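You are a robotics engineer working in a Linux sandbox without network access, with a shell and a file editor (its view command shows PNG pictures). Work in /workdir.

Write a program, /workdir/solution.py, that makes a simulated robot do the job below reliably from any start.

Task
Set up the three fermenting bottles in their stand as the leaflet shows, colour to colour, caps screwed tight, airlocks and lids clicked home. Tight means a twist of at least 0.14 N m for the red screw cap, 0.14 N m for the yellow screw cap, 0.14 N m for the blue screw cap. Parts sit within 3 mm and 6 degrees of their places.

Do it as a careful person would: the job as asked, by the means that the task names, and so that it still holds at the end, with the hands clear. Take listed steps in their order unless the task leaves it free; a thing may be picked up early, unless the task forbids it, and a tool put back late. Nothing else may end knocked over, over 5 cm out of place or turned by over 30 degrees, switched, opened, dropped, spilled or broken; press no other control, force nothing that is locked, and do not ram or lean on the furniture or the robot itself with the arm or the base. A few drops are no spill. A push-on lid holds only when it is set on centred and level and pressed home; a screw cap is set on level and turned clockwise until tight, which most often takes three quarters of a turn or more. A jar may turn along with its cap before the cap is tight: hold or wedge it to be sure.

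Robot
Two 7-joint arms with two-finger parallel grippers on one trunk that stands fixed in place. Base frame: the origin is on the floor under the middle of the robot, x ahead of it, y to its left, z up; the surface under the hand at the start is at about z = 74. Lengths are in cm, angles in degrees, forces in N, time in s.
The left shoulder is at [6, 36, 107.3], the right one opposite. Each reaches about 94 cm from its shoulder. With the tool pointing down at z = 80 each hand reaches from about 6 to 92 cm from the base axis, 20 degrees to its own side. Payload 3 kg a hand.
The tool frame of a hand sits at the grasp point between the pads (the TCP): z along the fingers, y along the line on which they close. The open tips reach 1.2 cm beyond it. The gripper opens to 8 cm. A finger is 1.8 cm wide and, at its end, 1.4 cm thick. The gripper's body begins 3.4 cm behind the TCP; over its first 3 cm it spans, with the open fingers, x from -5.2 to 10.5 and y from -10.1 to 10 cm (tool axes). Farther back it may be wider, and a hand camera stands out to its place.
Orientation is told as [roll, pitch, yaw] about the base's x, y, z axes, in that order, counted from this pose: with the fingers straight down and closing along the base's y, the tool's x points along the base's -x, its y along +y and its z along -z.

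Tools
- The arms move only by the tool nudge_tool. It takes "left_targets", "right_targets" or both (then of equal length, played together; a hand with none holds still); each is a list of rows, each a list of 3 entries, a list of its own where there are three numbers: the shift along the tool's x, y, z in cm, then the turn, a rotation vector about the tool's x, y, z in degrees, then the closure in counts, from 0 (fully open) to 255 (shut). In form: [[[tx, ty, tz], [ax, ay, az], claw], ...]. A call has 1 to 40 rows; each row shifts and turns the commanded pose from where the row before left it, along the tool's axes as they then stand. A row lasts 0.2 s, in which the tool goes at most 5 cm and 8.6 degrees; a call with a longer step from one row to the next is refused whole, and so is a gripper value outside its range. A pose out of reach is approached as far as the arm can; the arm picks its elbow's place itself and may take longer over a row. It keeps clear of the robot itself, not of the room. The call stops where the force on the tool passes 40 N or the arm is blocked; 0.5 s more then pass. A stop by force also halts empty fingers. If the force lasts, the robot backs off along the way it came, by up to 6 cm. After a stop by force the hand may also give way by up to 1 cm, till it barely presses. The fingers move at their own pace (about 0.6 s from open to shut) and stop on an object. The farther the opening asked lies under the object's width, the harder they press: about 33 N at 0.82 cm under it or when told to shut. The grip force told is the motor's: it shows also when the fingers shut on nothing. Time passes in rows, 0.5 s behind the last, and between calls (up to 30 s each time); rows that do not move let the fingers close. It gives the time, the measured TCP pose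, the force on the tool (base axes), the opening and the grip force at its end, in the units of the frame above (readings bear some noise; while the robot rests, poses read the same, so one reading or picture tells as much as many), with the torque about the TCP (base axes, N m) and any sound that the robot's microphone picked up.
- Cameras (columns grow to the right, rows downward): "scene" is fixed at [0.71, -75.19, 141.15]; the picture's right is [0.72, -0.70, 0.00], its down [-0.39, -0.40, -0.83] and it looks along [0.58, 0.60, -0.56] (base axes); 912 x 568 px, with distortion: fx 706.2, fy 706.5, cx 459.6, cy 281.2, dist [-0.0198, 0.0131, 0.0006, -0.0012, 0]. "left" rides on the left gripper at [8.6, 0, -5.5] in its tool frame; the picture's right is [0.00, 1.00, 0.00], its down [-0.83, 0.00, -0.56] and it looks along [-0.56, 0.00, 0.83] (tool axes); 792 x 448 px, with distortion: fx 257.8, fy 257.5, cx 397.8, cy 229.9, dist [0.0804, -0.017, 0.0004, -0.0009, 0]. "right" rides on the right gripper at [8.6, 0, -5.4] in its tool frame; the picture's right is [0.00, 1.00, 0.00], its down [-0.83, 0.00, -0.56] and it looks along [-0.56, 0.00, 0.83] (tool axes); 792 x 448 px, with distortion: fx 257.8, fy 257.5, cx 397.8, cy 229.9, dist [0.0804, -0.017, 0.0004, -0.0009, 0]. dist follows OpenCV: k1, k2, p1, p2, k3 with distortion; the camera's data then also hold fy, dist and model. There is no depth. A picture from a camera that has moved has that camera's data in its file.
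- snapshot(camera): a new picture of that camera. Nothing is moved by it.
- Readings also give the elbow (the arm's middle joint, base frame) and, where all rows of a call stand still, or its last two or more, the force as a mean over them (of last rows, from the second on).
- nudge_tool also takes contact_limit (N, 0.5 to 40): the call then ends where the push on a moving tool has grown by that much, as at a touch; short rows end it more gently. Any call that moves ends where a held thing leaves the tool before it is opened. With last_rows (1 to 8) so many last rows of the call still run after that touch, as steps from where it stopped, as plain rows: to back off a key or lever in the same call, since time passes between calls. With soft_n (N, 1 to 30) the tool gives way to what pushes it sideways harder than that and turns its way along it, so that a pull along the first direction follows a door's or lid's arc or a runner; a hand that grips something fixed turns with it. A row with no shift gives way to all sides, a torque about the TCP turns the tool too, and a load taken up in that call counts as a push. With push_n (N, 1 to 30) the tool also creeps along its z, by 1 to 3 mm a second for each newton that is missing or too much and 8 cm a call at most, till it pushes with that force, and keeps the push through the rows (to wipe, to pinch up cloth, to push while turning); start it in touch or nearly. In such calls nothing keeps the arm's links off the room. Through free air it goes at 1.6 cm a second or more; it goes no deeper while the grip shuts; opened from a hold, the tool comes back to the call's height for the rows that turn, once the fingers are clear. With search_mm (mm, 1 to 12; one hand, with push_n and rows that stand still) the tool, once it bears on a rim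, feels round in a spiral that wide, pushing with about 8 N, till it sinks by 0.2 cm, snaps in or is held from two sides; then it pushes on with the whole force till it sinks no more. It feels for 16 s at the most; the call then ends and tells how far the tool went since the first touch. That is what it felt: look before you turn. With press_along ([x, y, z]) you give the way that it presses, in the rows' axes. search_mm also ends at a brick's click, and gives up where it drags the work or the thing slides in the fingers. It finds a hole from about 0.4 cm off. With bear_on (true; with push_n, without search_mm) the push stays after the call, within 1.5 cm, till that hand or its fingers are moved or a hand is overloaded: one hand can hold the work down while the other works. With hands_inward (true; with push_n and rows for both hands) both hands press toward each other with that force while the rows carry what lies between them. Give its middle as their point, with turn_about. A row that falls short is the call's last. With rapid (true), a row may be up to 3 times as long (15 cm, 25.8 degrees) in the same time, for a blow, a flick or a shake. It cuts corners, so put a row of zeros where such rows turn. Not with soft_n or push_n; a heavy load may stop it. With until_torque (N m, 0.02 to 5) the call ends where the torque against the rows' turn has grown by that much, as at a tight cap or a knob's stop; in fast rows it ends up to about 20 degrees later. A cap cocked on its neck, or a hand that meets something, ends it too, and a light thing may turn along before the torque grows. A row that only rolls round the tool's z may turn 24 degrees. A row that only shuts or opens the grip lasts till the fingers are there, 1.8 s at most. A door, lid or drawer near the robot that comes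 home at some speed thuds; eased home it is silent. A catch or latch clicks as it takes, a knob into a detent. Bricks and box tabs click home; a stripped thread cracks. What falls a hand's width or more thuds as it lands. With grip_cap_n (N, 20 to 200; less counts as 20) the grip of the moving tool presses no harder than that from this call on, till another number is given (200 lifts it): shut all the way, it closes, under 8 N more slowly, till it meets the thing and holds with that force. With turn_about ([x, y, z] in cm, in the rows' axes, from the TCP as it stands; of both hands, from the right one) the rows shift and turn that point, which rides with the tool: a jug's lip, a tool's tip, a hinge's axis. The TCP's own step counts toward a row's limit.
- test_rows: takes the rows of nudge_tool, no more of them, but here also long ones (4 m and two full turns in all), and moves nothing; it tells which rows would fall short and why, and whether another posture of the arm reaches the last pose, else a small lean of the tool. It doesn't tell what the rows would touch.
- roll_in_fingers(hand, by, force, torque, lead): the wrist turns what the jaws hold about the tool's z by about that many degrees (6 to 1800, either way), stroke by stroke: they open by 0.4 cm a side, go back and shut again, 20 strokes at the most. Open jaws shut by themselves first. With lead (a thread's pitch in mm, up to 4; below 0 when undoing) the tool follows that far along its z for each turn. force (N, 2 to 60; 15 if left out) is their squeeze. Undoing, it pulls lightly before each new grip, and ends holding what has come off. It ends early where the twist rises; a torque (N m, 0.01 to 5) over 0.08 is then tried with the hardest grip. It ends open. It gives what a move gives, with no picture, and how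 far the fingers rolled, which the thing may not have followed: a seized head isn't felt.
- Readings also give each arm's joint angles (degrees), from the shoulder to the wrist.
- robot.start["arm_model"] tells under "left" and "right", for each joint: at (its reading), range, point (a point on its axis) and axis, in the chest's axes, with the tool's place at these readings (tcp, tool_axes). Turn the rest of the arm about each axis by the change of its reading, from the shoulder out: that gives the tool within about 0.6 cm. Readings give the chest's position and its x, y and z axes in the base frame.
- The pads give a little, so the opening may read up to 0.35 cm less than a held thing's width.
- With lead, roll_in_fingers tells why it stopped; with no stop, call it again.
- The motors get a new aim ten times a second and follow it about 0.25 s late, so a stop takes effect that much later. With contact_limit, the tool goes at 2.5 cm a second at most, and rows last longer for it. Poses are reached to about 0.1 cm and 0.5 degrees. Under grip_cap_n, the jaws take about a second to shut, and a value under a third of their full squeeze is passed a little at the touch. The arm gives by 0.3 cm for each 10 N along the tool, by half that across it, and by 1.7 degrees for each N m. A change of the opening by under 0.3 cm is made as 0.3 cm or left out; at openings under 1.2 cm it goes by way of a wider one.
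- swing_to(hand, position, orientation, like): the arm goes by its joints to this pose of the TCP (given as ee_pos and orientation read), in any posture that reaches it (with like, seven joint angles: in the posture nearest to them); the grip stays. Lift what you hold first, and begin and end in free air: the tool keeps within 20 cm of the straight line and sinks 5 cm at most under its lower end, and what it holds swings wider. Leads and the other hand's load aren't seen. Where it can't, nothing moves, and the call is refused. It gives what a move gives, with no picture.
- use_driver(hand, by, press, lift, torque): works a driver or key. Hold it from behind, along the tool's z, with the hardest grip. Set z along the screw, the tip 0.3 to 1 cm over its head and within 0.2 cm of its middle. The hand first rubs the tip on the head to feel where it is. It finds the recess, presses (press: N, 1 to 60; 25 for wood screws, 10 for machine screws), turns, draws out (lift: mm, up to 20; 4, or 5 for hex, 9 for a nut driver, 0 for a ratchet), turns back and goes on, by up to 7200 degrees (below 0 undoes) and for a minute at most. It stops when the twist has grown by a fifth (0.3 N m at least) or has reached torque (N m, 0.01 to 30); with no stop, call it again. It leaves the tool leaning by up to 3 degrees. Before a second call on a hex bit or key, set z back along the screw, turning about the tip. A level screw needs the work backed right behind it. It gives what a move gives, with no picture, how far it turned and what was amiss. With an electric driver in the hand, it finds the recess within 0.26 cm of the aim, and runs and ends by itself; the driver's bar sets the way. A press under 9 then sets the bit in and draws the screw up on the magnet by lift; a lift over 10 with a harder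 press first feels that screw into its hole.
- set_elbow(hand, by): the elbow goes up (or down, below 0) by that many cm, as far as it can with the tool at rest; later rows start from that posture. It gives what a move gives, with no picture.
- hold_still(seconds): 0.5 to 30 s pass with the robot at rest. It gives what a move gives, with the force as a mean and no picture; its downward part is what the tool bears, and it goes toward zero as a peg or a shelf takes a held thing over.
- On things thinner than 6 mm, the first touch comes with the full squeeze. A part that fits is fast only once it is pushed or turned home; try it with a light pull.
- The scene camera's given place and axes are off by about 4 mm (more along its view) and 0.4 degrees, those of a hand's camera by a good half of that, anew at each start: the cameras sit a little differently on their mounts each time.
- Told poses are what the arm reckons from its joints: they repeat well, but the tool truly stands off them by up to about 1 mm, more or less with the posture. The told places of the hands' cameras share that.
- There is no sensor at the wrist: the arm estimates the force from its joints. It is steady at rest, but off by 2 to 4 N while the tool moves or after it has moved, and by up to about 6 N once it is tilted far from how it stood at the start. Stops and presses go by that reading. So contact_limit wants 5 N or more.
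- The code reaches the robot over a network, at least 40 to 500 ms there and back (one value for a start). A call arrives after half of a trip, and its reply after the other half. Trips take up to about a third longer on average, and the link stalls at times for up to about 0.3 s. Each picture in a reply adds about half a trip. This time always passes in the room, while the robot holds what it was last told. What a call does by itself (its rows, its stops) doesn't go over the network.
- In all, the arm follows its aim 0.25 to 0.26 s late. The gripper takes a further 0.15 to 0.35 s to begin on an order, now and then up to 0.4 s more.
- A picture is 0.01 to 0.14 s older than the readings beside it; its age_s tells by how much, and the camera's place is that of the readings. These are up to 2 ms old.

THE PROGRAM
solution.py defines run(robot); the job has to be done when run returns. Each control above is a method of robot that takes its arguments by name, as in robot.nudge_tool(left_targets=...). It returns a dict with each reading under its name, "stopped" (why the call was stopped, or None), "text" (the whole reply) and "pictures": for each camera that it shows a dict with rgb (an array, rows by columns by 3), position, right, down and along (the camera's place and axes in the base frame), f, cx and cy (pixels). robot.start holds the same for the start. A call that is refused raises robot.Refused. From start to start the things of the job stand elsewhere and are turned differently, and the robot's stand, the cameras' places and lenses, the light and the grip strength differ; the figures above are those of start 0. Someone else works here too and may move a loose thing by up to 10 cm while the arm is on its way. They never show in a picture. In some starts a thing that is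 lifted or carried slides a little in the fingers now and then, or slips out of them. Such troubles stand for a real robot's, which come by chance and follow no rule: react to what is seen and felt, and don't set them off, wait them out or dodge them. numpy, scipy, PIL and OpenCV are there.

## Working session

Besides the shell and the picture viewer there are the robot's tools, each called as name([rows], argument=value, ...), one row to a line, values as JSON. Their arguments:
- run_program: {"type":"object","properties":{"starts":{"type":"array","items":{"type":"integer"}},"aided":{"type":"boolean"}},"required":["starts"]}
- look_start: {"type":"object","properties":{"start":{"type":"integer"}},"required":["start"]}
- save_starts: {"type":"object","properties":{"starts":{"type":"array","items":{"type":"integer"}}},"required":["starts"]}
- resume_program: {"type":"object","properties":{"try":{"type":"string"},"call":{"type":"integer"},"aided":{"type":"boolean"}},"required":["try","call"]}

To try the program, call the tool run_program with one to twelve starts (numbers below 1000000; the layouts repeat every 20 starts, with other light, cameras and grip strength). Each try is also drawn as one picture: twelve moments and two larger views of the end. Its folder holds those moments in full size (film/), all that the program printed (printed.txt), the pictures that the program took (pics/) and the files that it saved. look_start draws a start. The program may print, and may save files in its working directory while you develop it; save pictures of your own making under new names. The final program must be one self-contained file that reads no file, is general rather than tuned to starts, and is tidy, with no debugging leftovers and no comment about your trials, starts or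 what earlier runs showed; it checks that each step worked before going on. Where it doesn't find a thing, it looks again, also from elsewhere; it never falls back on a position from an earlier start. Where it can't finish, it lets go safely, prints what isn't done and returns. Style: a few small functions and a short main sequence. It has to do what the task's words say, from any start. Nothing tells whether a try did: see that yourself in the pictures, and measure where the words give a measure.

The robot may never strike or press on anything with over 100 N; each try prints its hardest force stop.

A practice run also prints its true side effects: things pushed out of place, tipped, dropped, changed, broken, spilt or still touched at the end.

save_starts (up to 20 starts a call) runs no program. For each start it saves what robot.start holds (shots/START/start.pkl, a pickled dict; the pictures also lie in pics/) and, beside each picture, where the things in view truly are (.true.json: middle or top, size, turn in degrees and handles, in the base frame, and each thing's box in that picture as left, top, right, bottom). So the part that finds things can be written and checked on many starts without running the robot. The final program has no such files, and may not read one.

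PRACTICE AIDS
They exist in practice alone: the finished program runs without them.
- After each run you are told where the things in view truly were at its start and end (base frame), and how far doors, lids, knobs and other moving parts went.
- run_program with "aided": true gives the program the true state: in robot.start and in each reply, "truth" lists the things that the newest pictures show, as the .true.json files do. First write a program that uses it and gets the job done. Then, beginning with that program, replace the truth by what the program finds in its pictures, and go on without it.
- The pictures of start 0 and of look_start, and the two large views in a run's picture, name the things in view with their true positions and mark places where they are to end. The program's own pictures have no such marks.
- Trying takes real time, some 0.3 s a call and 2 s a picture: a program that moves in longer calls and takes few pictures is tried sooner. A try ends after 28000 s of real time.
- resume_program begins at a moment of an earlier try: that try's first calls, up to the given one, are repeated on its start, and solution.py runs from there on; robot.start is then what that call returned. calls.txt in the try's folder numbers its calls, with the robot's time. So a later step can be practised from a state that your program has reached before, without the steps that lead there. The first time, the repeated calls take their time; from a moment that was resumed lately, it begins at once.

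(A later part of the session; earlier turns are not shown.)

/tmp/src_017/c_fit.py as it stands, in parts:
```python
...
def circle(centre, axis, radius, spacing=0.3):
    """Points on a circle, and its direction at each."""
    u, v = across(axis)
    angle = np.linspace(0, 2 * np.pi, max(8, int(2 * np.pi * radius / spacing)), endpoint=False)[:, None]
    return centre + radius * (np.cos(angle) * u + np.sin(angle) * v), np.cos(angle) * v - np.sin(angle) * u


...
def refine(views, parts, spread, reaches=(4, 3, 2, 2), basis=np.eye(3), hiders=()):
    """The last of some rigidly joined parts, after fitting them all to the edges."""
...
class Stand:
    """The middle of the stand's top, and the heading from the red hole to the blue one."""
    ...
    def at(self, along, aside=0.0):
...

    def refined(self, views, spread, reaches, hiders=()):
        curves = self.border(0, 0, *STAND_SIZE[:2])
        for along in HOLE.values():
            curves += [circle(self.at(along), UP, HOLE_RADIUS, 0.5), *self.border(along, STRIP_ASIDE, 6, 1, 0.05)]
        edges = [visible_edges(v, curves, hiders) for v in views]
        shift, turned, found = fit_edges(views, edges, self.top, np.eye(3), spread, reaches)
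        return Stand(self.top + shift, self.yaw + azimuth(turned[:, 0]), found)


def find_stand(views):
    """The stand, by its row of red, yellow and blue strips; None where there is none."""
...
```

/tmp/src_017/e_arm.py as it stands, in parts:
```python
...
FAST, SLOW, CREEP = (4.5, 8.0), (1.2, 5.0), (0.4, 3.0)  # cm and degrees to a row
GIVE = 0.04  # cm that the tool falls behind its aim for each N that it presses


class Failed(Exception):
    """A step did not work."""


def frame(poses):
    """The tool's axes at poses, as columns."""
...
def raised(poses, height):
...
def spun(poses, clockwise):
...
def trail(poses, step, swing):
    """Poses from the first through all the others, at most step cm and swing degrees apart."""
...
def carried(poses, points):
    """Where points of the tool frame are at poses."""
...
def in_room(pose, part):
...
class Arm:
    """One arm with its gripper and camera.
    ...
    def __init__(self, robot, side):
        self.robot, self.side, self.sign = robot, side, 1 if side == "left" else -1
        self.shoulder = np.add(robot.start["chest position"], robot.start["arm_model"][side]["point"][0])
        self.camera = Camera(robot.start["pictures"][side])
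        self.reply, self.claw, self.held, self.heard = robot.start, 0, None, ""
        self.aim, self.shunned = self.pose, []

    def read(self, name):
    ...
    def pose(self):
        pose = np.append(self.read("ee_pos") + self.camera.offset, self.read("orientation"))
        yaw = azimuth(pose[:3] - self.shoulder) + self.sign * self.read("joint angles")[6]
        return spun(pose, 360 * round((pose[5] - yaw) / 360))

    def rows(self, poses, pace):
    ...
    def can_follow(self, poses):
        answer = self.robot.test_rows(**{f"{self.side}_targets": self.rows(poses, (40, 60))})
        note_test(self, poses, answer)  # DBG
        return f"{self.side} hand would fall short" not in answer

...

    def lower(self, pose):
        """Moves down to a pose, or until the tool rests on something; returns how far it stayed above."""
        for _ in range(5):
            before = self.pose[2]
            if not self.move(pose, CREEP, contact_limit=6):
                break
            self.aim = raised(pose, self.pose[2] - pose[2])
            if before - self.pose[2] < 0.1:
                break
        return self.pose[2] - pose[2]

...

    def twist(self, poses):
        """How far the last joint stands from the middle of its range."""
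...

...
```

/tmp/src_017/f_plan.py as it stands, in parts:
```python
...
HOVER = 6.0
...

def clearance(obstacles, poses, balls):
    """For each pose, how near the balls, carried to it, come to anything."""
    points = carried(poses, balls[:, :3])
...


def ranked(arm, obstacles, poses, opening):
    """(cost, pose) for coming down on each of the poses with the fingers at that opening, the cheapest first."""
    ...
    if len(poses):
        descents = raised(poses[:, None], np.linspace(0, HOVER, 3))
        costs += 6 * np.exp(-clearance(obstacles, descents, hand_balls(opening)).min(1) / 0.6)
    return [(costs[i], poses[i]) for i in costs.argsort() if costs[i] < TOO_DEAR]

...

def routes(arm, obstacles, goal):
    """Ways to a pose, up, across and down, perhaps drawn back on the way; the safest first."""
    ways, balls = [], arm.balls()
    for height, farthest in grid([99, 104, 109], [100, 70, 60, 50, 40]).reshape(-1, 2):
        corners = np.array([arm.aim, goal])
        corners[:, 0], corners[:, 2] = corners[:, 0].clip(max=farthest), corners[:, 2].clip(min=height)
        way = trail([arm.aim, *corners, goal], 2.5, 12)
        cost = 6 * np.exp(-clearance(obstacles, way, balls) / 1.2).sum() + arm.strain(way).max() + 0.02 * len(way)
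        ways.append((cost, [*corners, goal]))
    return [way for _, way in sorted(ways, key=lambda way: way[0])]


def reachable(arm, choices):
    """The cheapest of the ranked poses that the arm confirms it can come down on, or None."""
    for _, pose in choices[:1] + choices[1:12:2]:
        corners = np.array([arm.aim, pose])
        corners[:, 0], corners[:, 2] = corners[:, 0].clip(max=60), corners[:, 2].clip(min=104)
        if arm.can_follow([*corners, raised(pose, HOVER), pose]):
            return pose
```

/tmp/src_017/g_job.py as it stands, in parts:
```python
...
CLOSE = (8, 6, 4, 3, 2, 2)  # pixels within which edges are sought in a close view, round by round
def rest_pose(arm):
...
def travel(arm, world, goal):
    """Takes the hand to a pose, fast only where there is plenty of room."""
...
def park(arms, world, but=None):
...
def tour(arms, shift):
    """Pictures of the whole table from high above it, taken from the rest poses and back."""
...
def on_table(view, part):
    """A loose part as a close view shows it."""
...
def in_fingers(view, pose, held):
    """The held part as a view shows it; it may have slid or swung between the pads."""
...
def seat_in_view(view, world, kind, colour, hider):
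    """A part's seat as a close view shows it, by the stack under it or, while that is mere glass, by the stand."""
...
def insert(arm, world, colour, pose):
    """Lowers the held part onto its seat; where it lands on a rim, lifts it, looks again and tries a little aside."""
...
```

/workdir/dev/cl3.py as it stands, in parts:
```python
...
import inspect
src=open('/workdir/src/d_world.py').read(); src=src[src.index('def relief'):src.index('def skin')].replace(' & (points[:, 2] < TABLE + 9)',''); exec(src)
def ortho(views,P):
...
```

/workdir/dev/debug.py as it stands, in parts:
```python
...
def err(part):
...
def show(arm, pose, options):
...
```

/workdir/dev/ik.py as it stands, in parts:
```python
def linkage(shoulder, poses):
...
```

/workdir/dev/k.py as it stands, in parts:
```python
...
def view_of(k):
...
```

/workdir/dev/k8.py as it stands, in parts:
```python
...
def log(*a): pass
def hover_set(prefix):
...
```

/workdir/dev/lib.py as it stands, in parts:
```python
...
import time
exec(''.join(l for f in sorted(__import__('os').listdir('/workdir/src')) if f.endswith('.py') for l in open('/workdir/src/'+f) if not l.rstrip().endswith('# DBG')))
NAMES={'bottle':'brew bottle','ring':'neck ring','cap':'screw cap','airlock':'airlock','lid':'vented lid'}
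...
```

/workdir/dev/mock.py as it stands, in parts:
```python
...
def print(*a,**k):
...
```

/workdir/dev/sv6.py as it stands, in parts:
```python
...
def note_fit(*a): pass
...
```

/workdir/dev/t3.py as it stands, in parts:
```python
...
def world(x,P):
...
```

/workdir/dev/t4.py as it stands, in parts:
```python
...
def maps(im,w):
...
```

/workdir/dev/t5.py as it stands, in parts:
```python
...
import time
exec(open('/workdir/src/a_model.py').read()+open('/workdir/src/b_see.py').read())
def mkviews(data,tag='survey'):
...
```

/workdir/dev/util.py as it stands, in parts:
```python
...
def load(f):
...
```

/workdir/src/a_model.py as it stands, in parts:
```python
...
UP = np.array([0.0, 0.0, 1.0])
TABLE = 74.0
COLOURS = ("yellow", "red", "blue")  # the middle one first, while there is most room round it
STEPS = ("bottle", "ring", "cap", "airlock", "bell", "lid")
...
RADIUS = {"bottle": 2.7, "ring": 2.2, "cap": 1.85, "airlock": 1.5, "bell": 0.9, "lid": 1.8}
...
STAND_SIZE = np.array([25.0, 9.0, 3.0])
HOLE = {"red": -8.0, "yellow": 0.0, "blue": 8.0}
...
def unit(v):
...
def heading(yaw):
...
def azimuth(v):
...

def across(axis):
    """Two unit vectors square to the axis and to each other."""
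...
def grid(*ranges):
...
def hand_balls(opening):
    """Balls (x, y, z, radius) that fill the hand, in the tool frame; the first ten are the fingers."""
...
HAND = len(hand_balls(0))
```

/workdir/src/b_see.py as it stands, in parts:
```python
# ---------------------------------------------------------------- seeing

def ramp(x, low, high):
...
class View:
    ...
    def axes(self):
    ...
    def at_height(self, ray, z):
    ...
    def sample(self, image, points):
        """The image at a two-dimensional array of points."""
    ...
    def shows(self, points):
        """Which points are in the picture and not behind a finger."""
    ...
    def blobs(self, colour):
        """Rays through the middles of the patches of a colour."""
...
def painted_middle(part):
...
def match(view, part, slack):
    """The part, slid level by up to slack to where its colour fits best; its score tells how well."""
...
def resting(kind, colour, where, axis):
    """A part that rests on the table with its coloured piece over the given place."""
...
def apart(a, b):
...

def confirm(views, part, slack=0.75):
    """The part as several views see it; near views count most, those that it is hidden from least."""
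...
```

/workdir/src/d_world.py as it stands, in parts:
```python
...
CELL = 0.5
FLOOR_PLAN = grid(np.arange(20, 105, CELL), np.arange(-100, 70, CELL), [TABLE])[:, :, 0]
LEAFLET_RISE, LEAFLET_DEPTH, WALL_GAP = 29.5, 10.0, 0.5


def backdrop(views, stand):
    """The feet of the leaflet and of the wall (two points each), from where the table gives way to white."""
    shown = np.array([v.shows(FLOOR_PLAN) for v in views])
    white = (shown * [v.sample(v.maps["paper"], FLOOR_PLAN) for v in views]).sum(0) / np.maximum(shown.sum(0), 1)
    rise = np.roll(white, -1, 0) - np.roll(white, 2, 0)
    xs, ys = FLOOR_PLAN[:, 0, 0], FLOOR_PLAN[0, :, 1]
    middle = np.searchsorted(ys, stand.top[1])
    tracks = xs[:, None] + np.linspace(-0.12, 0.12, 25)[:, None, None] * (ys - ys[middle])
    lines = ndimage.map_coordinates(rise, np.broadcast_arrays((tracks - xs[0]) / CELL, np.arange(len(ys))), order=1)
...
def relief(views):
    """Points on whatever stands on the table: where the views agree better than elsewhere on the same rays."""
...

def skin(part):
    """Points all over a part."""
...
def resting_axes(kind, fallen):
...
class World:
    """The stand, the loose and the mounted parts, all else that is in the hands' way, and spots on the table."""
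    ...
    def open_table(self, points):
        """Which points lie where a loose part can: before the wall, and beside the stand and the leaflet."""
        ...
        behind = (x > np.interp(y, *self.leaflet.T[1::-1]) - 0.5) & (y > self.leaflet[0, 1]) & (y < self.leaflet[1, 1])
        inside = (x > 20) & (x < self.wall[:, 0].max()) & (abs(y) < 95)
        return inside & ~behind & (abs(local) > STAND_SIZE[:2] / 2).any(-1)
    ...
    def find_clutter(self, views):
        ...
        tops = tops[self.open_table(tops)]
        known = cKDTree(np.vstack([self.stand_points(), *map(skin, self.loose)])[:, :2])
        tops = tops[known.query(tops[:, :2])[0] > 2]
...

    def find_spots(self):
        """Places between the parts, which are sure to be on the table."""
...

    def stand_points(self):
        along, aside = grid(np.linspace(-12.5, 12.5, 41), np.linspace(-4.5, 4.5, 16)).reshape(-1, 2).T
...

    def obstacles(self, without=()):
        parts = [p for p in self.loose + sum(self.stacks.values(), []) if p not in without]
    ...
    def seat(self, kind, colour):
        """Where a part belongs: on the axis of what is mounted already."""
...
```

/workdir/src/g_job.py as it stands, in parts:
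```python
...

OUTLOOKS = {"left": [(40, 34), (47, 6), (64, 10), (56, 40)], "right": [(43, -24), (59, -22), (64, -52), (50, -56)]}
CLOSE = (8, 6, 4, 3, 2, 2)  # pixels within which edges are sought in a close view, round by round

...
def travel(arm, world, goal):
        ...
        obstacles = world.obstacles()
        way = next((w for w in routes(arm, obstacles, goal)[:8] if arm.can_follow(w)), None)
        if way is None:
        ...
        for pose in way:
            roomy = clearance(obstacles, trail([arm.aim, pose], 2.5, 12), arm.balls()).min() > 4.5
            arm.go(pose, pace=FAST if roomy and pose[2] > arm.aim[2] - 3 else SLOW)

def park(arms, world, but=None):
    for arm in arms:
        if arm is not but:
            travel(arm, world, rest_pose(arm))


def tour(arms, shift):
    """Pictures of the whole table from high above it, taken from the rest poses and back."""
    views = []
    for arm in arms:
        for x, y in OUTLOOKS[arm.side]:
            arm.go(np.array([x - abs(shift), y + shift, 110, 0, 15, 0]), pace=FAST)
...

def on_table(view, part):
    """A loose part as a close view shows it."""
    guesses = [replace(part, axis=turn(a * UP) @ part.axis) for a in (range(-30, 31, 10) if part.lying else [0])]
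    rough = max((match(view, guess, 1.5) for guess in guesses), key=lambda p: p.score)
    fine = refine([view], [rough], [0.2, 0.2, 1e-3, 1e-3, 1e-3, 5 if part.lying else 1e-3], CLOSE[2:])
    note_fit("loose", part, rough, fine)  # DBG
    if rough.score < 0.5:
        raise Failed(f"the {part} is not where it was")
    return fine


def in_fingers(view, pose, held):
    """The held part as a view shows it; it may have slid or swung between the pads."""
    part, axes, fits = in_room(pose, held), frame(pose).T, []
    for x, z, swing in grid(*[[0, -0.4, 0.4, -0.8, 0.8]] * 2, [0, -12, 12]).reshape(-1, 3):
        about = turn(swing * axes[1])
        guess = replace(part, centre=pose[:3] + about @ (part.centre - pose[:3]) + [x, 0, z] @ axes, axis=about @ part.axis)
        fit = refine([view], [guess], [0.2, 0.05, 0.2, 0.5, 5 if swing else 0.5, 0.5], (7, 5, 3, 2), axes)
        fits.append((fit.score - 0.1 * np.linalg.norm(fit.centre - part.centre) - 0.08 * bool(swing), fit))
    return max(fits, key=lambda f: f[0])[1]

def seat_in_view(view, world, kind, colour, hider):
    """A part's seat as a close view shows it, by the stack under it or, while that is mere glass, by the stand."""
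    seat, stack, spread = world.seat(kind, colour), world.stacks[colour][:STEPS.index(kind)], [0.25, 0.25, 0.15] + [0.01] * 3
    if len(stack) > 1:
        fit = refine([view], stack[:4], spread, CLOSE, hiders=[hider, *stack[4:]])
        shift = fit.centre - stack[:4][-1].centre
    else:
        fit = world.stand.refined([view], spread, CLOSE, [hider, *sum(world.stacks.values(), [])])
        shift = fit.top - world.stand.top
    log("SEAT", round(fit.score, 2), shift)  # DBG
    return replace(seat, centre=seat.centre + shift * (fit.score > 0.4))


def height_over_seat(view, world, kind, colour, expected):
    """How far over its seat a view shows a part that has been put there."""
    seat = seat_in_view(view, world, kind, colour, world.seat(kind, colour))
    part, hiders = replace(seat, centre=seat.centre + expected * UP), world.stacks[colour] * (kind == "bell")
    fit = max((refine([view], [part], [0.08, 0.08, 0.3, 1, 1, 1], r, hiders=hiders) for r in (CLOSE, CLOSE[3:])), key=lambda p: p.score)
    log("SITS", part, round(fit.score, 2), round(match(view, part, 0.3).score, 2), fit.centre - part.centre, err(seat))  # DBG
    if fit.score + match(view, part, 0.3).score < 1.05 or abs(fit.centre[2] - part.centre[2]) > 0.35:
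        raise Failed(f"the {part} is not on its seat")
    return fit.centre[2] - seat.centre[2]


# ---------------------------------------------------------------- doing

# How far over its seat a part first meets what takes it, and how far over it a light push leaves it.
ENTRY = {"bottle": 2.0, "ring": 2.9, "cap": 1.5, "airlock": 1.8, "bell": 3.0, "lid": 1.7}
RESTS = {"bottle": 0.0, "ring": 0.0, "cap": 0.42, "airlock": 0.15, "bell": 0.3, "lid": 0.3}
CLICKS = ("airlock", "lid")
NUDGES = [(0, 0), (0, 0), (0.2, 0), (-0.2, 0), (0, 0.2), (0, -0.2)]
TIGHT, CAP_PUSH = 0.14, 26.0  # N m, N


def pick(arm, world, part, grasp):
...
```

```bash
cd /workdir && rm -rf /tmp/src_pre && cp -r src /tmp/src_pre && python - <<'EOF'
import re
def sub(f, old, new, count=1):
    p='/workdir/src/'+f; s=open(p).read()
    assert s.count(old)>=1, (f, old)
    assert count!=1 or s.count(old)==1, (f, old, s.count(old))
    open(p,'w').write(s.replace(old,new))

# ---- arm
sub('e_arm.py','''        self.aim, self.shunned = self.pose, []
''','''        self.aim, self.home, self.shunned = self.pose, self.read("joint angles").tolist(), []
''')
sub('e_arm.py','''        yaw = azimuth(pose[:3] - self.shoulder) + self.sign * self.read("joint angles")[6]
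        return spun(pose, 360 * round((pose[5] - yaw) / 360))
''','''        return self.wound(pose, self.sign * (self.read("joint angles")[6] + 45))
''')
sub('e_arm.py','self.rows(poses, (40, 60))','self.rows(poses, (25, 28))')
sub('e_arm.py','''    def lower(self, pose):''','''    def swing(self, pose):
        """Goes to a pose by the joints, into the posture that the arm began in."""
        try:
            self.reply = self.robot.swing_to(hand=self.side, position=(pose[:3] - self.camera.offset).tolist(),
                                             orientation=pose[3:].tolist(), like=self.home)
        except self.robot.Refused as refusal:
            raise Failed(f"the {self.side} arm cannot swing back") from refusal
        self.aim = self.pose
        show(self, pose, {"wing": 1})  # DBG

    def lower(self, pose):''')
s=open('/workdir/src/e_arm.py').read()
s=s[:s.index('    def twist(self, poses):')]+'''    def posture(self, poses):
        """How the arm stands at poses with its elbow up: the wrist's place and the forearm's direction."""
        fingers = frame(poses)[..., 2]
        flange = poses[..., :3] - FLANGE * fingers - self.shoulder
        forearm = flange * [1, 1, 0] - 30 * UP
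        for _ in range(4):
            wrist = flange - CRANK * square_to(fingers, forearm)
            reach = np.linalg.norm(wrist, axis=-1, keepdims=True)
            corner = np.arccos(np.clip((reach ** 2 + FOREARM ** 2 - UPPER_ARM ** 2) / (2 * FOREARM * reach), -1, 1))
            slope = corner + KINK - np.arcsin(wrist[..., 2:] / reach)
            forearm = np.cos(slope) * unit(wrist * [1, 1, 0]) - np.sin(slope) * UP
        return wrist + self.shoulder, forearm

    def twist(self, poses):
        """How far the last joint stands from the middle of its range."""
        back = -np.einsum("...i,...ij", self.posture(poses)[1], frame(poses))
        rough = poses[..., 5] - azimuth(poses[..., :3] - self.shoulder)
        return rough + wrapped(azimuth(back) - rough) + 45 * self.sign

    def wound(self, poses, twist=0):
        """The same poses, with their yaws counted so that the last joint stands nearest to that twist."""
        return spun(poses, 360 * np.round((self.twist(poses) - twist) / 360))

    def strain(self, poses):
        """A cost that rises toward the ends of the arm's reach and of the wrist's joints, and near shunned poses."""
        (wrist, forearm), fingers = self.posture(poses), frame(poses)[..., 2]
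        reach, bend = np.linalg.norm(wrist - self.shoulder, axis=-1), angle(forearm, fingers)
        roll = angle(square_to(forearm, fingers), square_to(forearm, -UP))
        margins = np.array([(72 - reach) / 1.2, (reach - 20) / 3, (142 - roll) / 8, (bend - 16) / 7,
                            (156 - abs(self.twist(poses))) / 10])
        again = sum((abs(poses - pose) < [5, 5, 20, 9, 9, 35]).all(-1) for pose in self.shunned)
        return 4 * np.exp(-margins.clip(-9)).sum(0) + 1.5 * again

    def clearance(self, obstacles, poses, balls):
        """For each pose, how near the forearm and the balls of the tool frame come to anything."""
        wrist, forearm = self.posture(poses)
        limb = wrist[..., None, :] + LIMB @ np.stack([forearm, unit(np.cross(forearm, frame(poses)[..., 2]))], -2)
        points = np.concatenate([carried(poses, balls[:, :3]), limb], -2)
        gaps = obstacles.query(points, distance_upper_bound=12)[0]
        gaps[..., 10:HAND] = np.minimum(gaps, points[..., 2] - TABLE)[..., 10:HAND]
        return (gaps - np.append(balls[:, 3], [LIMB_RADIUS] * len(LIMB))).min(-1)


'''
s=s.replace('''GIVE = 0.04  # cm that the tool falls behind its aim for each N that it presses
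''','''GIVE = 0.04  # cm that the tool falls behind its aim for each N that it presses
# The links; the wrist lies FLANGE behind the TCP and CRANK aside, and the forearm has a KINK (radians).
UPPER_ARM, FOREARM, KINK, FLANGE, CRANK = 32.7, 39.3, 0.21, 20.7, 8.8
# Balls that fill the forearm: from the wrist, along the forearm and along the wrist's hinge.
LIMB, LIMB_RADIUS = np.array([(0, 0), (0, 7), (0, -7), (-9, 7), (-9, -7), (-18, 3), (-18, -3)]), 5.5
''')
open('/workdir/src/e_arm.py','w').write(s)

sub('a_model.py','''def across(axis):''','''def wrapped(degrees):
    return (degrees + 180) % 360 - 180


def angle(a, b):
    return np.degrees(np.arccos(np.clip((a * b).sum(-1), -1, 1)))


def square_to(axis, v):
    """The direction of v's share that is square to the axis."""
    return unit(np.cross(axis, np.cross(v, axis)))


def across(axis):''')
sub('c_fit.py','''    angle = np.linspace(0, 2 * np.pi, max(8, int(2 * np.pi * radius / spacing)), endpoint=False)[:, None]
    return centre + radius * (np.cos(angle) * u + np.sin(angle) * v), np.cos(angle) * v - np.sin(angle) * u''','''    a = np.linspace(0, 2 * np.pi, max(8, int(2 * np.pi * radius / spacing)), endpoint=False)[:, None]
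    return centre + radius * (np.cos(a) * u + np.sin(a) * v), np.cos(a) * v - np.sin(a) * u''')

# ---- plan
s=open('/workdir/src/f_plan.py').read()
a,b=s.index('def clearance('),s.index('def ranked(')
s=s[:a]+s[b:]
s=s.replace('-clearance(obstacles, descents,','-arm.clearance(obstacles, descents,')
s=s[:s.index('def routes(')]+'''def routes(arm, obstacles, goal):
    """Ways to a pose, up, across and down, perhaps drawn back on the way and tilting at another yaw; the safest first."""
    ways, balls = [], arm.balls()
    for height, farthest in grid([99, 104, 109], [100, 70, 60, 50, 40]).reshape(-1, 2):
        ends = np.array([arm.aim, goal])
        ends[:, 0], ends[:, 2] = ends[:, 0].clip(max=farthest), ends[:, 2].clip(min=height)
        ways.append([*ends, goal])
        for yaw in np.add.outer(ends[:, 5], [-45, 0, 45]).ravel() if np.ptp(ends[:, 4]) > 40 else []:
            corners = np.linspace(*ends, 4)
            corners[1:3, 4], corners[1:3, 5] = ends[:, 4], yaw
            ways.append([*corners, goal])

    def cost(way):
        poses = trail([arm.aim, *way], 2.5, 12)
        return 6 * np.exp(-arm.clearance(obstacles, poses, balls) / 1.2).sum() + arm.strain(poses).max() + 0.02 * len(poses)

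    return sorted(ways, key=cost)


def reachable(arm, world, choices):
    """The cheapest of the ranked poses that the arm confirms it can come down on, or None."""
    obstacles = world.obstacles()
    for _, pose in choices[:1] + choices[1:12:2]:
        if any(arm.can_follow([*way, pose]) for way in routes(arm, obstacles, raised(pose, HOVER))[:7:6]):
            return pose


'''
open('/workdir/src/f_plan.py','w').write(s)
EOF
cat > /tmp/t.py <<'EOF'
import sys; sys.path.insert(0,'/workdir/dev')
from lib import *
import pickle
exec(open('/workdir/dev/ik.py').read())
class R: start=pickle.load(open('/workdir/shots/0/start.pkl','rb'))
arms=[Arm(R,s) for s in('left','right')]
rng=np.random.default_rng(0)
P=np.c_[rng.uniform(40,75,8),rng.uniform(-40,20,8),rng.uniform(76,100,8),np.zeros(8),rng.uniform(-78,78,8),rng.uniform(-180,180,8)]
for a in arms:
    print(a.pose, a.twist(a.pose), a.read('joint angles'))
    m=linkage(a.shoulder,P); w,f=a.posture(P); fi=frame(P)[...,2]
    print(abs(m[4]-w).max(), wrapped(a.twist(P)-45*a.sign-m[3]).round(1), (angle(square_to(f,fi),square_to(f,-UP))-abs(m[1])).round(1), (angle(f,fi)-m[2]).round(1))
w=World(Stand(np.array([40.1,-15.1,77]),117))
for c in COLOURS:
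    for k in STEPS[:3+(c=='yellow')]: w.stacks[c].append(w.seat(k,c))
ob=cKDTree(np.vstack([skin(p) for p in sum(w.stacks.values(),[])]))
p=np.array([53.3,-7.7,78.6,0,12,180.]); print(arms[1].clearance(ob,p,hand_balls(3)),arms[1].posture(p),arms[1].twist(arms[1].wound(p)))
EOF
OMP_NUM_THREADS=1 python /tmp/t.py
```

```text
[ 48.32  25.23 100.64   0.     0.     0.  ] 59.26860841090304 [  7.5 -14.2   6.7 144.5   2.1  49.7  12.6]
0.028785082210063706 [ 0.   0.  -0.   0.  -0.   0.  -0.1  0. ] [ 0.   0.  -0.  -0.   0.   0.   0.1 -0. ] [-0. -0. -0.  0. -0.  0.  0.  0.]
[ 57.58 -14.18 102.18   0.     0.     0.  ] -67.94333525932444 [ 18.3   5.    4.8 119.8  -0.5  55.1  23.3]
0.0042279117053638515 [ 0.  0.  0.  0.  0. -0. -0. -0.] [ 0.  0. -0.  0.  0.  0.  0.  0.] [-0. -0. -0. -0.  0. -0. -0. -0.]
-0.32238252325516736 (array([ 44.7 , -15.33,  97.93]), array([ 0.31,  0.17, -0.93])) 78.79582036561939
```

```bash
cd /workdir && cat > dev/ed.py <<'EOF'
def sub(f, old, new, count=1):
    p='/workdir/src/'+f; s=open(p).read()
    assert s.count(old)>=1, (f, old)
    assert count!=1 or s.count(old)==1, (f, old, s.count(old))
    open(p,'w').write(s.replace(old,new))
def between(f, a, b, new):
    p='/workdir/src/'+f; s=open(p).read()
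    i=s.index(a); j=s.index(b,i+1) if b else len(s)
    open(p,'w').write(s[:i]+new+s[j:])
EOF
python - <<'EOF'
import sys; sys.path.insert(0,'/workdir/dev')
from ed import *
# ---- see
between('b_see.py','def confirm(',None,'''def confirm(views, part, slack=0.75, most=None):
    """The part as the nearest views see it; near ones count most, those that it is hidden from least."""
    views = sorted((v for v in views if v.shows(painted_middle(part))), key=lambda v: apart(v.eye, part.centre))[:most]
    if not views:
        return replace(part, score=0.0)
    fits = [match(v, part, slack) for v in views]
    scores = np.array([p.score for p in fits])
    weights = (0.1 + ramp(scores, 0.4, 0.7)) / [np.sum((v.eye - part.centre) ** 2) for v in views]
    centre = np.average([p.centre for p in fits], 0, weights * (scores + 0.01) ** 3)
    return replace(part, centre=centre, score=np.average(scores, 0, weights))


def candidates(views, kind, colour, axes, near):
    """All places that near accepts where such a part may rest, with the best of the given axes."""
    height = painted_middle(resting(kind, colour, np.zeros(3), axes[0]))[2]
    spots = [(v, v.at_height(ray, height)) for v in views for ray in v.blobs(colour)]
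    rough = [match(v, resting(kind, colour, w, axes[0]), 2.4 if kind == "bottle" else 1.2) for v, w in spots if near(w)]
    tried, found = [], []
    for guess in sorted(rough, key=lambda p: -p.score):
        where = painted_middle(guess)
        if guess.score > 0.4 and all(apart(where, w) > 1.2 for w in tried):
            tried.append(where)
            if confirm(views, guess).score > 0.35:
                poses = [confirm(views, resting(kind, colour, where, a), 1.0, 3) for a in axes]
                found.append(confirm(views, max(poses, key=lambda p: p.score - 0.08 * p.lying)))
    return found


''')
# ---- fit
sub('c_fit.py','''    def refined(self, views, spread, reaches, hiders=()):''','''    def block(self, size):
        """Points all through a block of that size under this top."""
        along, aside = grid(*(np.linspace(-s / 2, s / 2, int(s / 0.6) + 1) for s in size[:2])).reshape(-1, 2).T
        return np.vstack([self.at(along, aside) - depth * UP for depth in (0, size[2] / 2)])

    def refined(self, views, spread, reaches, hiders=()):''')
# ---- world
sub('d_world.py','''LEAFLET_RISE, LEAFLET_DEPTH, WALL_GAP = 29.5, 10.0, 0.5

''','''LEAFLET_RISE, LEAFLET_DEPTH, WALL_GAP = 29.5, 10.0, 0.5
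RACK_SIZE, RACK_PITCH = np.array([17.5, 4.5, 2.5]), 6.2


def overhead(views, images, height=0.0):
    """The mean of the views' images over the floor plan, at a height above the table."""
    plan = FLOOR_PLAN + height * UP
    shown = np.array([v.shows(plan) for v in views])
    return (shown * [v.sample(i, plan) for v, i in zip(views, images)]).sum(0) / np.maximum(shown.sum(0), 1)

''')
sub('d_world.py','''    shown = np.array([v.shows(FLOOR_PLAN) for v in views])
    white = (shown * [v.sample(v.maps["paper"], FLOOR_PLAN) for v in views]).sum(0) / np.maximum(shown.sum(0), 1)
''','''    white = overhead(views, [v.maps["paper"] for v in views])
''')
sub('d_world.py','''def skin(part):''','''def rack(views, near):
    """Points on the dark rack, which is too plain for relief but has a row of three holes."""
    light = overhead(views, [v.rgb[..., 0] for v in views], RACK_SIZE[2]) + 0.02
    dots = 1 - light / ndimage.minimum_filter(light, footprint=abs(np.hypot(*np.ogrid[-3:4, -3:4]) - 2.7) < 0.6)
    cells = np.argwhere((dots > 0.1) & near(FLOOR_PLAN))
    pairs = cells[cKDTree(cells).query_pairs(2.1 * RACK_PITCH / CELL, output_type="ndarray")]
    rows = [(np.mean([dots[tuple(c)] for c in (a, b, (a + b) // 2)]), FLOOR_PLAN[tuple(a)], FLOOR_PLAN[tuple(b)])
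            for a, b in pairs if np.linalg.norm(a - b) > 1.85 * RACK_PITCH / CELL]
    score, a, b = max(rows, key=lambda row: row[0], default=(0, UP, UP))
    log("RACK", round(score, 2), (a + b) / 2)  # DBG
    return Stand((a + b) / 2 + RACK_SIZE[2] * UP, azimuth(b - a)).block(RACK_SIZE) if score > 0.4 else np.empty((0, 3))


def skin(part):''')
between('d_world.py','''        inside = (x > 20)''','''    def find_spots''','''        inside = (x > 20) & (x < self.wall[:, 0].max()) & (apart(points, self.stand.top) < 100)
        return inside & ~behind & (abs(local) > STAND_SIZE[:2] / 2).any(-1)

    def find_parts(self, views, fallen=False):
        """Gives each part that is not mounted yet the place that suits it best, one part to a place."""
        wanted = [(k, "white" if k == "bell" else c) for c in COLOURS for k in STEPS[len(self.stacks[c]):]]
        offers = [p for k, c in sorted(set(wanted)) for p in candidates(views, k, c, resting_axes(k, fallen), self.open_table)]
        offers += [replace(p, score=p.score + 0.1) for p in (confirm(views, known) for known in self.loose)]
        self.loose = []
        for part in sorted(offers, key=lambda p: 0.004 * max(0, apart(p.centre, self.stand.top) - 50) - p.score):
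            free = all(apart(part.centre, p.centre) > 0.8 * (RADIUS[part.kind] + RADIUS[p.kind]) for p in self.loose)
            if part.score > 0.6 and free and (part.kind, part.colour) in wanted:
                wanted.remove((part.kind, part.colour))
                self.loose.append(part)

    def find_clutter(self, views):
        tops = relief(views)
        tops = tops[self.open_table(tops)]
        known = cKDTree(np.vstack([self.stand.block(STAND_SIZE), *map(skin, self.loose)])[:, :2])
        tops = tops[known.query(tops[:, :2])[0] > 2]
        columns = [tops[tops[:, 2] - d > TABLE] - d * UP for d in np.arange(0, 9, 1.5)]
        self.clutter = np.vstack([*columns, rack(views, self.open_table)])

    def follow_stand(self, views):
        """Should the stand have been moved, moves what is mounted along with it."""
        stand, holes = find_stand(views), np.array([HOLE[c] for c in COLOURS])
        log("STAND", stand, self.stand)  # DBG
        if stand and stand.score > 0.5 and apart(stand.at(holes), self.stand.at(holes)).max() > 0.6:
            self.stand = stand
            for colour, place in zip(COLOURS, stand.at(holes)):
                self.centre_stack(colour, place)

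    def centre_stack(self, colour, place):
        for part in self.stacks[colour]:
            part.centre = np.append(place[:2], part.centre[2])

''')
between('d_world.py','    def stand_points','    def obstacles','')
sub('d_world.py','self.stand_points()','self.stand.block(STAND_SIZE)')

# ---- job
sub('g_job.py','''OUTLOOKS = {"left": [(40, 34), (47, 6), (64, 10), (56, 40)], "right": [(43, -24), (59, -22), (64, -52), (50, -56)]}''',
'''OUTLOOKS = {"left": [(40, 34), (47, 6), (64, 10), (56, 40)],
            "right": [(43, -24), (59, -22), (64, -52), (54, -74), (40, -78), (50, -56)]}''')
sub('g_job.py','roomy = clearance(obstacles,','roomy = arm.clearance(obstacles,')
sub('g_job.py','routes(arm, obstacles, goal)[:8]','routes(arm, obstacles, goal)[:12]')
between('g_job.py','def park(','def tour(','''def park(arms, world, but=None):
    """Takes the hands to their rest poses, and there unwinds a shoulder that has crept round."""
    for arm in arms:
        crept = abs(arm.read("joint angles")[2]) > 50
        if arm is not but or crept:
            travel(arm, world, rest_pose(arm))
        if crept:
            arm.swing(rest_pose(arm))


''')
between('g_job.py','def on_table(','def in_fingers(','''def on_table(view, part):
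    """A loose part as a close view shows it: much as it was, or else stood up or fallen over."""
    def fitted(axes):
        guesses = (resting(part.kind, part.colour, painted_middle(part), axis) for axis in axes)
        rough = max((match(view, guess, 1.5) for guess in guesses), key=lambda p: p.score)
        fine = refine([view], [rough], [0.2, 0.2, 1e-3, 1e-3, 1e-3, 5 if rough.lying else 1e-3], CLOSE[2:])
        note_fit("loose", part, rough, fine)  # DBG
        return replace(fine, score=rough.score + fine.score)

    seen = fitted(heading(azimuth(part.axis) + np.arange(-30, 31, 10)) if part.lying else [UP])
    if seen.score < 1.45:
        others = [fitted([axis]) for axis in resting_axes(part.kind, fallen=True)]
        seen = max([seen, *others], key=lambda p: p.score + 0.15 * (p is seen))
    if seen.score < 1.05:
        raise Failed(f"the {part} is not where it was")
    return seen


''')
between('g_job.py','def seat_in_view(','# ------','''def seat_in_view(view, world, kind, colour, hider):
    """A part's seat as a close view shows it, by the stack under it or, while that is mere glass, by the stand."""
    seat, stack, fits = world.seat(kind, colour), world.stacks[colour][:STEPS.index(kind)], []
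    spread = [0.25, 0.25, 0.15] + [0.01] * 3
    for start in grid(*[[0, -0.35, 0.35]] * 2, [0]).reshape(-1, 3):
        if len(stack) > 1:
            guess = [replace(p, centre=p.centre + start) for p in stack[:4]]
            fit = refine([view], guess, spread, CLOSE, hiders=[hider, *stack[4:]])
            fits.append((fit.score, fit.centre - stack[:4][-1].centre))
        else:
            guess = replace(world.stand, top=world.stand.top + start)
            fit = guess.refined([view], spread, CLOSE, [hider, *sum(world.stacks.values(), [])])
            fits.append((fit.score, fit.top - world.stand.top))
    score, shift = max(fits, key=lambda f: f[0] - 0.2 * np.linalg.norm(f[1]))
    log("SEAT", round(score, 2), shift)  # DBG
    if score < 0.35:
        raise Failed(f"the seat of the {seat} is not where it was")
    return replace(seat, centre=seat.centre + shift, score=score)


def height_over_seat(view, world, kind, colour, expected):
    """How far over its seat a view shows a part that has been put there."""
    seat = seat_in_view(view, world, kind, colour, world.seat(kind, colour))
    part, hiders = replace(seat, centre=seat.centre + expected * UP), world.stacks[colour] * (kind == "bell")
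    fits = [refine([view], [part], [0.08, 0.08, 0.3, 1, 1, 1], reaches, hiders=hiders) for reaches in (CLOSE, CLOSE[3:])]
    fit = max(fits, key=lambda p: p.score)
    log("SITS", part, round(fit.score, 2), round(match(view, part, 0.3).score, 2), fit.centre - part.centre, err(seat))  # DBG
    if fit.score + match(view, part, 0.3).score < 1.05 or abs(fit.centre[2] - part.centre[2]) > 0.35:
        raise Failed(f"the {part} is not on its seat")
    world.centre_stack(colour, fit.centre)
    return fit.centre[2] - seat.centre[2]


''')
EOF
grep -n "def ways_to_seat" -A6 src/f_plan.py; cat > /tmp/t.py <<'EOF'
import sys; sys.path.insert(0,'/workdir/dev')
from k8 import *
import k8
H=[h for h in hover_set('017') if h['ts'] is not None]
import collections
for h in H:
    k=h['k']; v=view_of(k); p=in_room(k['pose'],h['held'])
    if h['tp'] is not None: p.centre=h['tp']
    try: s=seat_in_view(v,h['w'],p.kind,h['colour'],p)
    except Failed as e: print(h['run'],h['i'],e); continue
    R=np.array([heading(k['pose'][5]),heading(k['pose'][5]+90),UP]); e=R@(h['ts']-s.centre)
    if np.hypot(*e[:2])>0.2 or s.score<0.55: print(h['run'][-2:],h['i'],h['colour'][0],p.kind,k['side'][0],'p%.0f'%k['pose'][4],'%.2f'%s.score,'seat',e,'prior',R@(h['ts']-h['seat'].centre))
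print(len(H))
EOF
OMP_NUM_THREADS=1 python /tmp/t.py
```

```text
59:def ways_to_seat(arm, obstacles, held, seat):
60-    if endwise(held) or abs(upright_pitch(held)) > 80:
61-        return []
62-    return ranked(arm, obstacles, settings(held, seat.centre, upright_pitch(held), YAWS), span(held) + ROOMY)
63-
64-
65-def plans(arms, world, part, colour):
017_start61 98 the seat of the yellow airlock is not where it was
62 30 y ring r p0 0.91 seat [ 0.01  0.28 -0.05] prior [-0.01  0.21  0.  ]
62 33 r ring l p0 0.95 seat [-0.21  0.05  0.  ] prior [-0.23  0.05  0.  ]
62 36 b ring l p-0 0.94 seat [-0.27 -0.07 -0.01] prior [-0.26 -0.06  0.  ]
62 39 y cap l p0 0.81 seat [-0.22  0.02  0.06] prior [-0.21  0.03 -0.  ]
62 40 y cap l p0 0.82 seat [-0.24  0.    0.05] prior [-0.21  0.03 -0.  ]
62 56 y airlock r p-78 0.52 seat [-0.01  0.1  -0.02] prior [ 0.05 -0.16  0.  ]
64 30 y ring r p-0 0.78 seat [ 0.17  0.12 -0.01] prior [0.17 0.1  0.  ]
64 33 r ring l p0 0.98 seat [-0.19  0.14  0.01] prior [-0.21  0.2   0.  ]
65 30 y ring l p0 0.82 seat [-0.25 -0.07  0.04] prior [-0.25 -0.06  0.  ]
65 36 b ring l p0 0.91 seat [-0.23 -0.1   0.04] prior [-0.24 -0.09  0.  ]
68 34 r ring l p0 0.87 seat [-0.14  0.16  0.05] prior [-0.14  0.16  0.  ]
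68 46 r cap l p-0 0.74 seat [-0.14  0.15  0.08] prior [-0.14  0.16 -0.  ]
73 53 b cap l p-26 0.71 seat [-0.22  0.02 -0.03] prior [-0.15  0.01 -0.  ]
73 55 b cap l p-25 0.73 seat [-0.22  0.01 -0.05] prior [-0.15  0.01 -0.  ]
73 120 r airlock l p-70 0.57 seat [-0.23  0.18 -0.07] prior [0.01 0.16 0.  ]
75 48 b ring r p-0 0.97 seat [-0.06  0.2  -0.02] prior [-0.06  0.18  0.  ]
75 51 b ring r p-5 0.95 seat [-0.04  0.2  -0.03] prior [-0.06  0.18  0.  ]
75 90 b cap l p0 0.90 seat [-0.19 -0.13 -0.02] prior [-0.04 -0.19 -0.  ]
77 45 r ring l p0 0.85 seat [-0.1   0.18  0.02] prior [-0.05  0.17  0.  ]
184
```

```bash
cd /workdir && wc -l src/*.py && sed -n '/^# -* doing/,$p' src/g_job.py | head -120; grep -n "reachable(" src/*.py
```

```text
  112 src/a_model.py
  178 src/b_see.py
  138 src/c_fit.py
  179 src/d_world.py
  216 src/e_arm.py
  136 src/f_plan.py
  382 src/g_job.py
 1341 total
# ---------------------------------------------------------------- doing

# How far over its seat a part first meets what takes it, and how far over it a light push leaves it.
ENTRY = {"bottle": 2.0, "ring": 2.9, "cap": 1.5, "airlock": 1.8, "bell": 3.0, "lid": 1.7}
RESTS = {"bottle": 0.0, "ring": 0.0, "cap": 0.42, "airlock": 0.15, "bell": 0.3, "lid": 0.3}
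CLICKS = ("airlock", "lid")
NUDGES = [(0, 0), (0, 0), (0.2, 0), (-0.2, 0), (0, 0.2), (0, -0.2)]
TIGHT, CAP_PUSH = 0.14, 26.0  # N m, N


def pick(arm, world, part, grasp):
    """Takes a loose part off the table."""
    width, seen = span(in_tool(grasp, part)), part
    arm.grip(width + PLAY)
    travel(arm, world, raised(grasp, HOVER))
    while True:
        last, seen = seen, on_table(arm.look(), seen)
        if apart(seen.centre, part.centre) > 2:
            raise Failed(f"the {part} is being moved")
        swung = (azimuth(seen.axis) - azimuth(last.axis) + 180) % 360 - 180 if part.lying else 0
        grasp = grasps(seen, grasp[4], [grasp[5] + swung])[0]
        arm.go(raised(grasp, HOVER - 1))
        if apart(seen.centre, last.centre) < 0.6 or last is not part:
            break
    if arm.lower(grasp) > 0.3:
        arm.shunned.append(grasp)
        raise Failed(f"something is in the way of the {part}")
    arm.grip(0)
    if abs(arm.read("opening") - width) > 0.4:
        raise Failed(f"the fingers missed the {part}")
    arm.held = in_tool(arm.pose, seen)
    arm.held.centre[1] = 0
    world.loose.remove(part)
    note_held("picked", arm)  # DBG
    arm.go(raised(arm.aim, HOVER))


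def put_aside(arms, arm, world):
    pose = reachable(arm, ways_to_put_aside(arms, arm, world))
    if pose is None:
        raise Failed(f"there is no room for the {arm.held}")
    travel(arm, world, raised(pose, 2.5))
    arm.lower(raised(pose, -0.3))
    world.loose.append(in_room(pose, arm.held))
    arm.release(span(arm.held) + PLAY)
    arm.go(raised(arm.aim, HOVER))


def shift(arms, world, part):
    """Moves a part from where it is hard to mount to where that is easy."""
    for _, arm, picks in ways_to_grasp(arms, world, part)[:6]:
        park(arms, world, but=arm)
        if (grasp := reachable(arm, picks)) is not None:
            log("SHIFT", part, part.centre, arm.side, grasp, picks[0][0])  # DBG
            pick(arm, world, part, grasp)
            return put_aside(arms, arm, world)
    raise Failed(f"no hand gets at the {part}")


def make_room(arms, world):
    """Moves the parts that the bottles would hem in."""
    for part in [p for p in world.loose if p.kind != "bottle"]:
        later = world.ahead(part.kind)
        if cheapest(plans(arms, later, part, world.stack_for(part))) > AWKWARD:
            if cheapest(ways_to_grasp(arms, world, part)) + 1 < cheapest(ways_to_grasp(arms, later, part)):
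                shift(arms, world, part)


def fetch(arms, world, seat, colour, limit):
    """Picks up the part for a seat, if it can be mounted in one go at less than that cost; returns the arm that has it."""
    options = [(*plan, part) for part in world.loose_for(seat) for plan in plans(arms, world, part, colour)]
    for cost, arm, picks, puts, part in sorted((o for o in options if o[0] < limit), key=lambda o: o[0]):
        park(arms, world, but=arm)
        if (grasp := reachable(arm, picks)) is not None and reachable(arm, puts) is not None:
            log("FETCH", part, part.centre, arm.side, grasp, round(cost, 2))  # DBG
            pick(arm, world, part, grasp)
            return arm


def aligned(arm, world, colour, yaw):
    """The pose that brings the held part onto its seat, from one view of both."""
    note_held("hover", arm, world.seat(arm.held.kind, colour))  # DBG
    view = arm.look()
    part = in_fingers(view, arm.pose, arm.held)
    log("HELD", round(part.score, 2), in_tool(arm.pose, part).centre - arm.held.centre, round(upright_pitch(in_tool(arm.pose, part)) - upright_pitch(arm.held), 1), err(part))  # DBG
    if part.score < 0.5:
        raise Failed(f"the {part} has shifted too far in the fingers")
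    arm.held = in_tool(arm.pose, part)
    return settings(arm.held, seat_in_view(view, world, part.kind, colour, part).centre, upright_pitch(arm.held), [yaw])[0]


def insert(arm, world, colour, pose):
    """Lowers the held part onto its seat; where it lands on a rim, lifts it, looks again and tries a little aside."""
    kind = arm.held.kind
    for nudge in NUDGES:
        arm.go(raised(pose, ENTRY[kind] + 2))
        pose = aligned(arm, world, colour, pose[5])
        pose[:3] += nudge @ heading(pose[5] + np.array([0, 90]))
        arm.go(raised(pose, ENTRY[kind] + 0.6))
        arm.heard = ""
        if arm.lower(raised(pose, RESTS[kind] - 0.4)) < 0.8:
            return
    raise Failed(f"the {arm.held} does not go in")


def press_home(arm):
    """Presses down, harder and harder, until there is a click."""
    lowest = arm.pose[2] - 1.2
    while "snap" not in arm.heard:
        if arm.read("wrist_force")[2] > 31 or arm.pose[2] < lowest or arm.move(raised(arm.aim, -0.2), CREEP):
            if "snap" not in arm.heard:
                raise Failed(f"the {arm.held} did not click")


def mount(arms, world, kind, colour):
    """Fetches a part, puts it on its seat and checks that it is there."""
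    seat = world.seat(kind, colour)
    if len(world.stacks[colour]) > STEPS.index(kind):
        return
    arm = fetch(arms, world, seat, colour, AWKWARD)
src/f_plan.py:129:def reachable(arm, world, choices):
src/g_job.py:185:    pose = reachable(arm, ways_to_put_aside(arms, arm, world))
src/g_job.py:199:        if (grasp := reachable(arm, picks)) is not None:
src/g_job.py:220:        if (grasp := reachable(arm, picks)) is not None and reachable(arm, puts) is not None:
src/g_job.py:270:    pose = arm and reachable(arm, ways_to_seat(arm, world.obstacles(world.stacks[colour]), arm.held, seat))
```

```bash
cd /workdir && grep -n -B3 -A12 "picture 98$" runs/017_start61/log.txt | cut -c1-260
```

```text
698-   #591 980.2 r [ 56.96   3.9  104.16   1.6  -77.9   -1.4 ] miss [-0.11 -0.09  0.16] F [-1.5  0.4 -2.5] w 2.92    true-est [-0.08  0.   -0.21] tilt 0 yaw -180.0
699-   #592 982.7 r [ 57.1    3.93  94.39   0.6  -78.3   -0.4 ] miss [ 0.03 -0.06  0.04] F [-1.   1.7 -1.2] w 2.92    true-est [-0.02  0.07 -0.14] tilt 0 yaw -180.0
700-HOVER yellow airlock true-est [-0.02  0.07 -0.14] tilt 0 yaw -180.0 seat true-est [0.01 0.02 3.7 ] tilt 0 yaw -180.0
701:   picture 98
702-HELD 0.85 [0.02 0.1  0.03] -0.1 true-est [-0.05 -0.02 -0.12] tilt 0 yaw -180.0
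703-SEAT 0.22 [ 0.01 -0.1   0.05]
704-   #594 984.3 r [ 57.07   3.81  93.04   0.7  -78.3   -0.6 ] miss [ 0.03 -0.08  0.07] F [-1.2  2.2 -0.3] w 2.92    true-est [-0.02 -0.11 -0.17] tilt 0 yaw -180.0
705-   #595 986.3 r [ 57.07   3.79  90.38   0.7  -78.3   -0.5 ] miss [ 0.03 -0.1   0.06] F [-0.7  2.4 -0.4] w 2.92 c   true-est [-0.02 -0.09 -0.11] tilt 0 yaw -180.0
706-   #596 987.1 r [ 57.08   3.81  90.19   0.5  -78.3   -0.4 ] miss [ 0.04 -0.08  0.07] F [-1.4  2.4  0.2] w 2.92    true-est [-0.03 -0.1  -0.12] tilt 0 yaw -180.0
707-   #597 987.9 r [ 57.06   3.84  90.02   0.5  -78.3   -0.4 ] miss [ 0.02 -0.05  0.1 ] F [-1.2  2.5  0.4] w 2.92    true-est [-0.01 -0.03 -0.15] tilt 0 yaw -180.0
708-   #598 988.7 r [ 57.09   3.8   89.83   0.4  -78.3   -0.3 ] miss [ 0.05 -0.09  0.11] F [-1.2  1.9  0.8] w 2.92    true-est [-0.04 -0.09 -0.16] tilt 0 yaw -180.0
709-   #599 989.5 r [ 57.07   3.79  89.69   1.   -78.3   -0.8 ] miss [ 0.03 -0.1   0.17] F [-0.9  1.6  3.7] w 2.92    true-est [-0.02 -0.09 -0.12] tilt 0 yaw -180.0
710-   #600 990.4 r [ 57.07   3.79  89.67   2.2  -78.4   -2.1 ] miss [ 0.03 -0.1   0.35] F [-1.   1.4  8.8] w 2.92    true-est [-0.02 -0.09 -0.1 ] tilt 0 yaw -180.0
711-   #601 991.2 r [ 57.07   3.78  89.65   3.5  -78.4   -3.4 ] miss [ 0.03 -0.11  0.53] F [-1.2  1.2 14.2] w 2.92    true-est [-0.02 -0.08 -0.18] tilt 1 yaw -180.0
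712-   #602 992.0 r [ 57.1    3.79  89.64   4.9  -78.4   -4.8 ] miss [ 0.06 -0.1   0.72] F [-1.2  1.  19.3] w 2.92    true-est [-0.05 -0.1  -0.17] tilt 1 yaw -180.0
713-   #603 992.8 r [ 57.11   3.79  89.63   5.7  -78.4   -5.6 ] miss [ 0.07 -0.1   0.91] F [-1.3  0.8 21.7] w 2.92    true-est [-0.06 -0.1  -0.16] tilt 1 yaw -180.0
```

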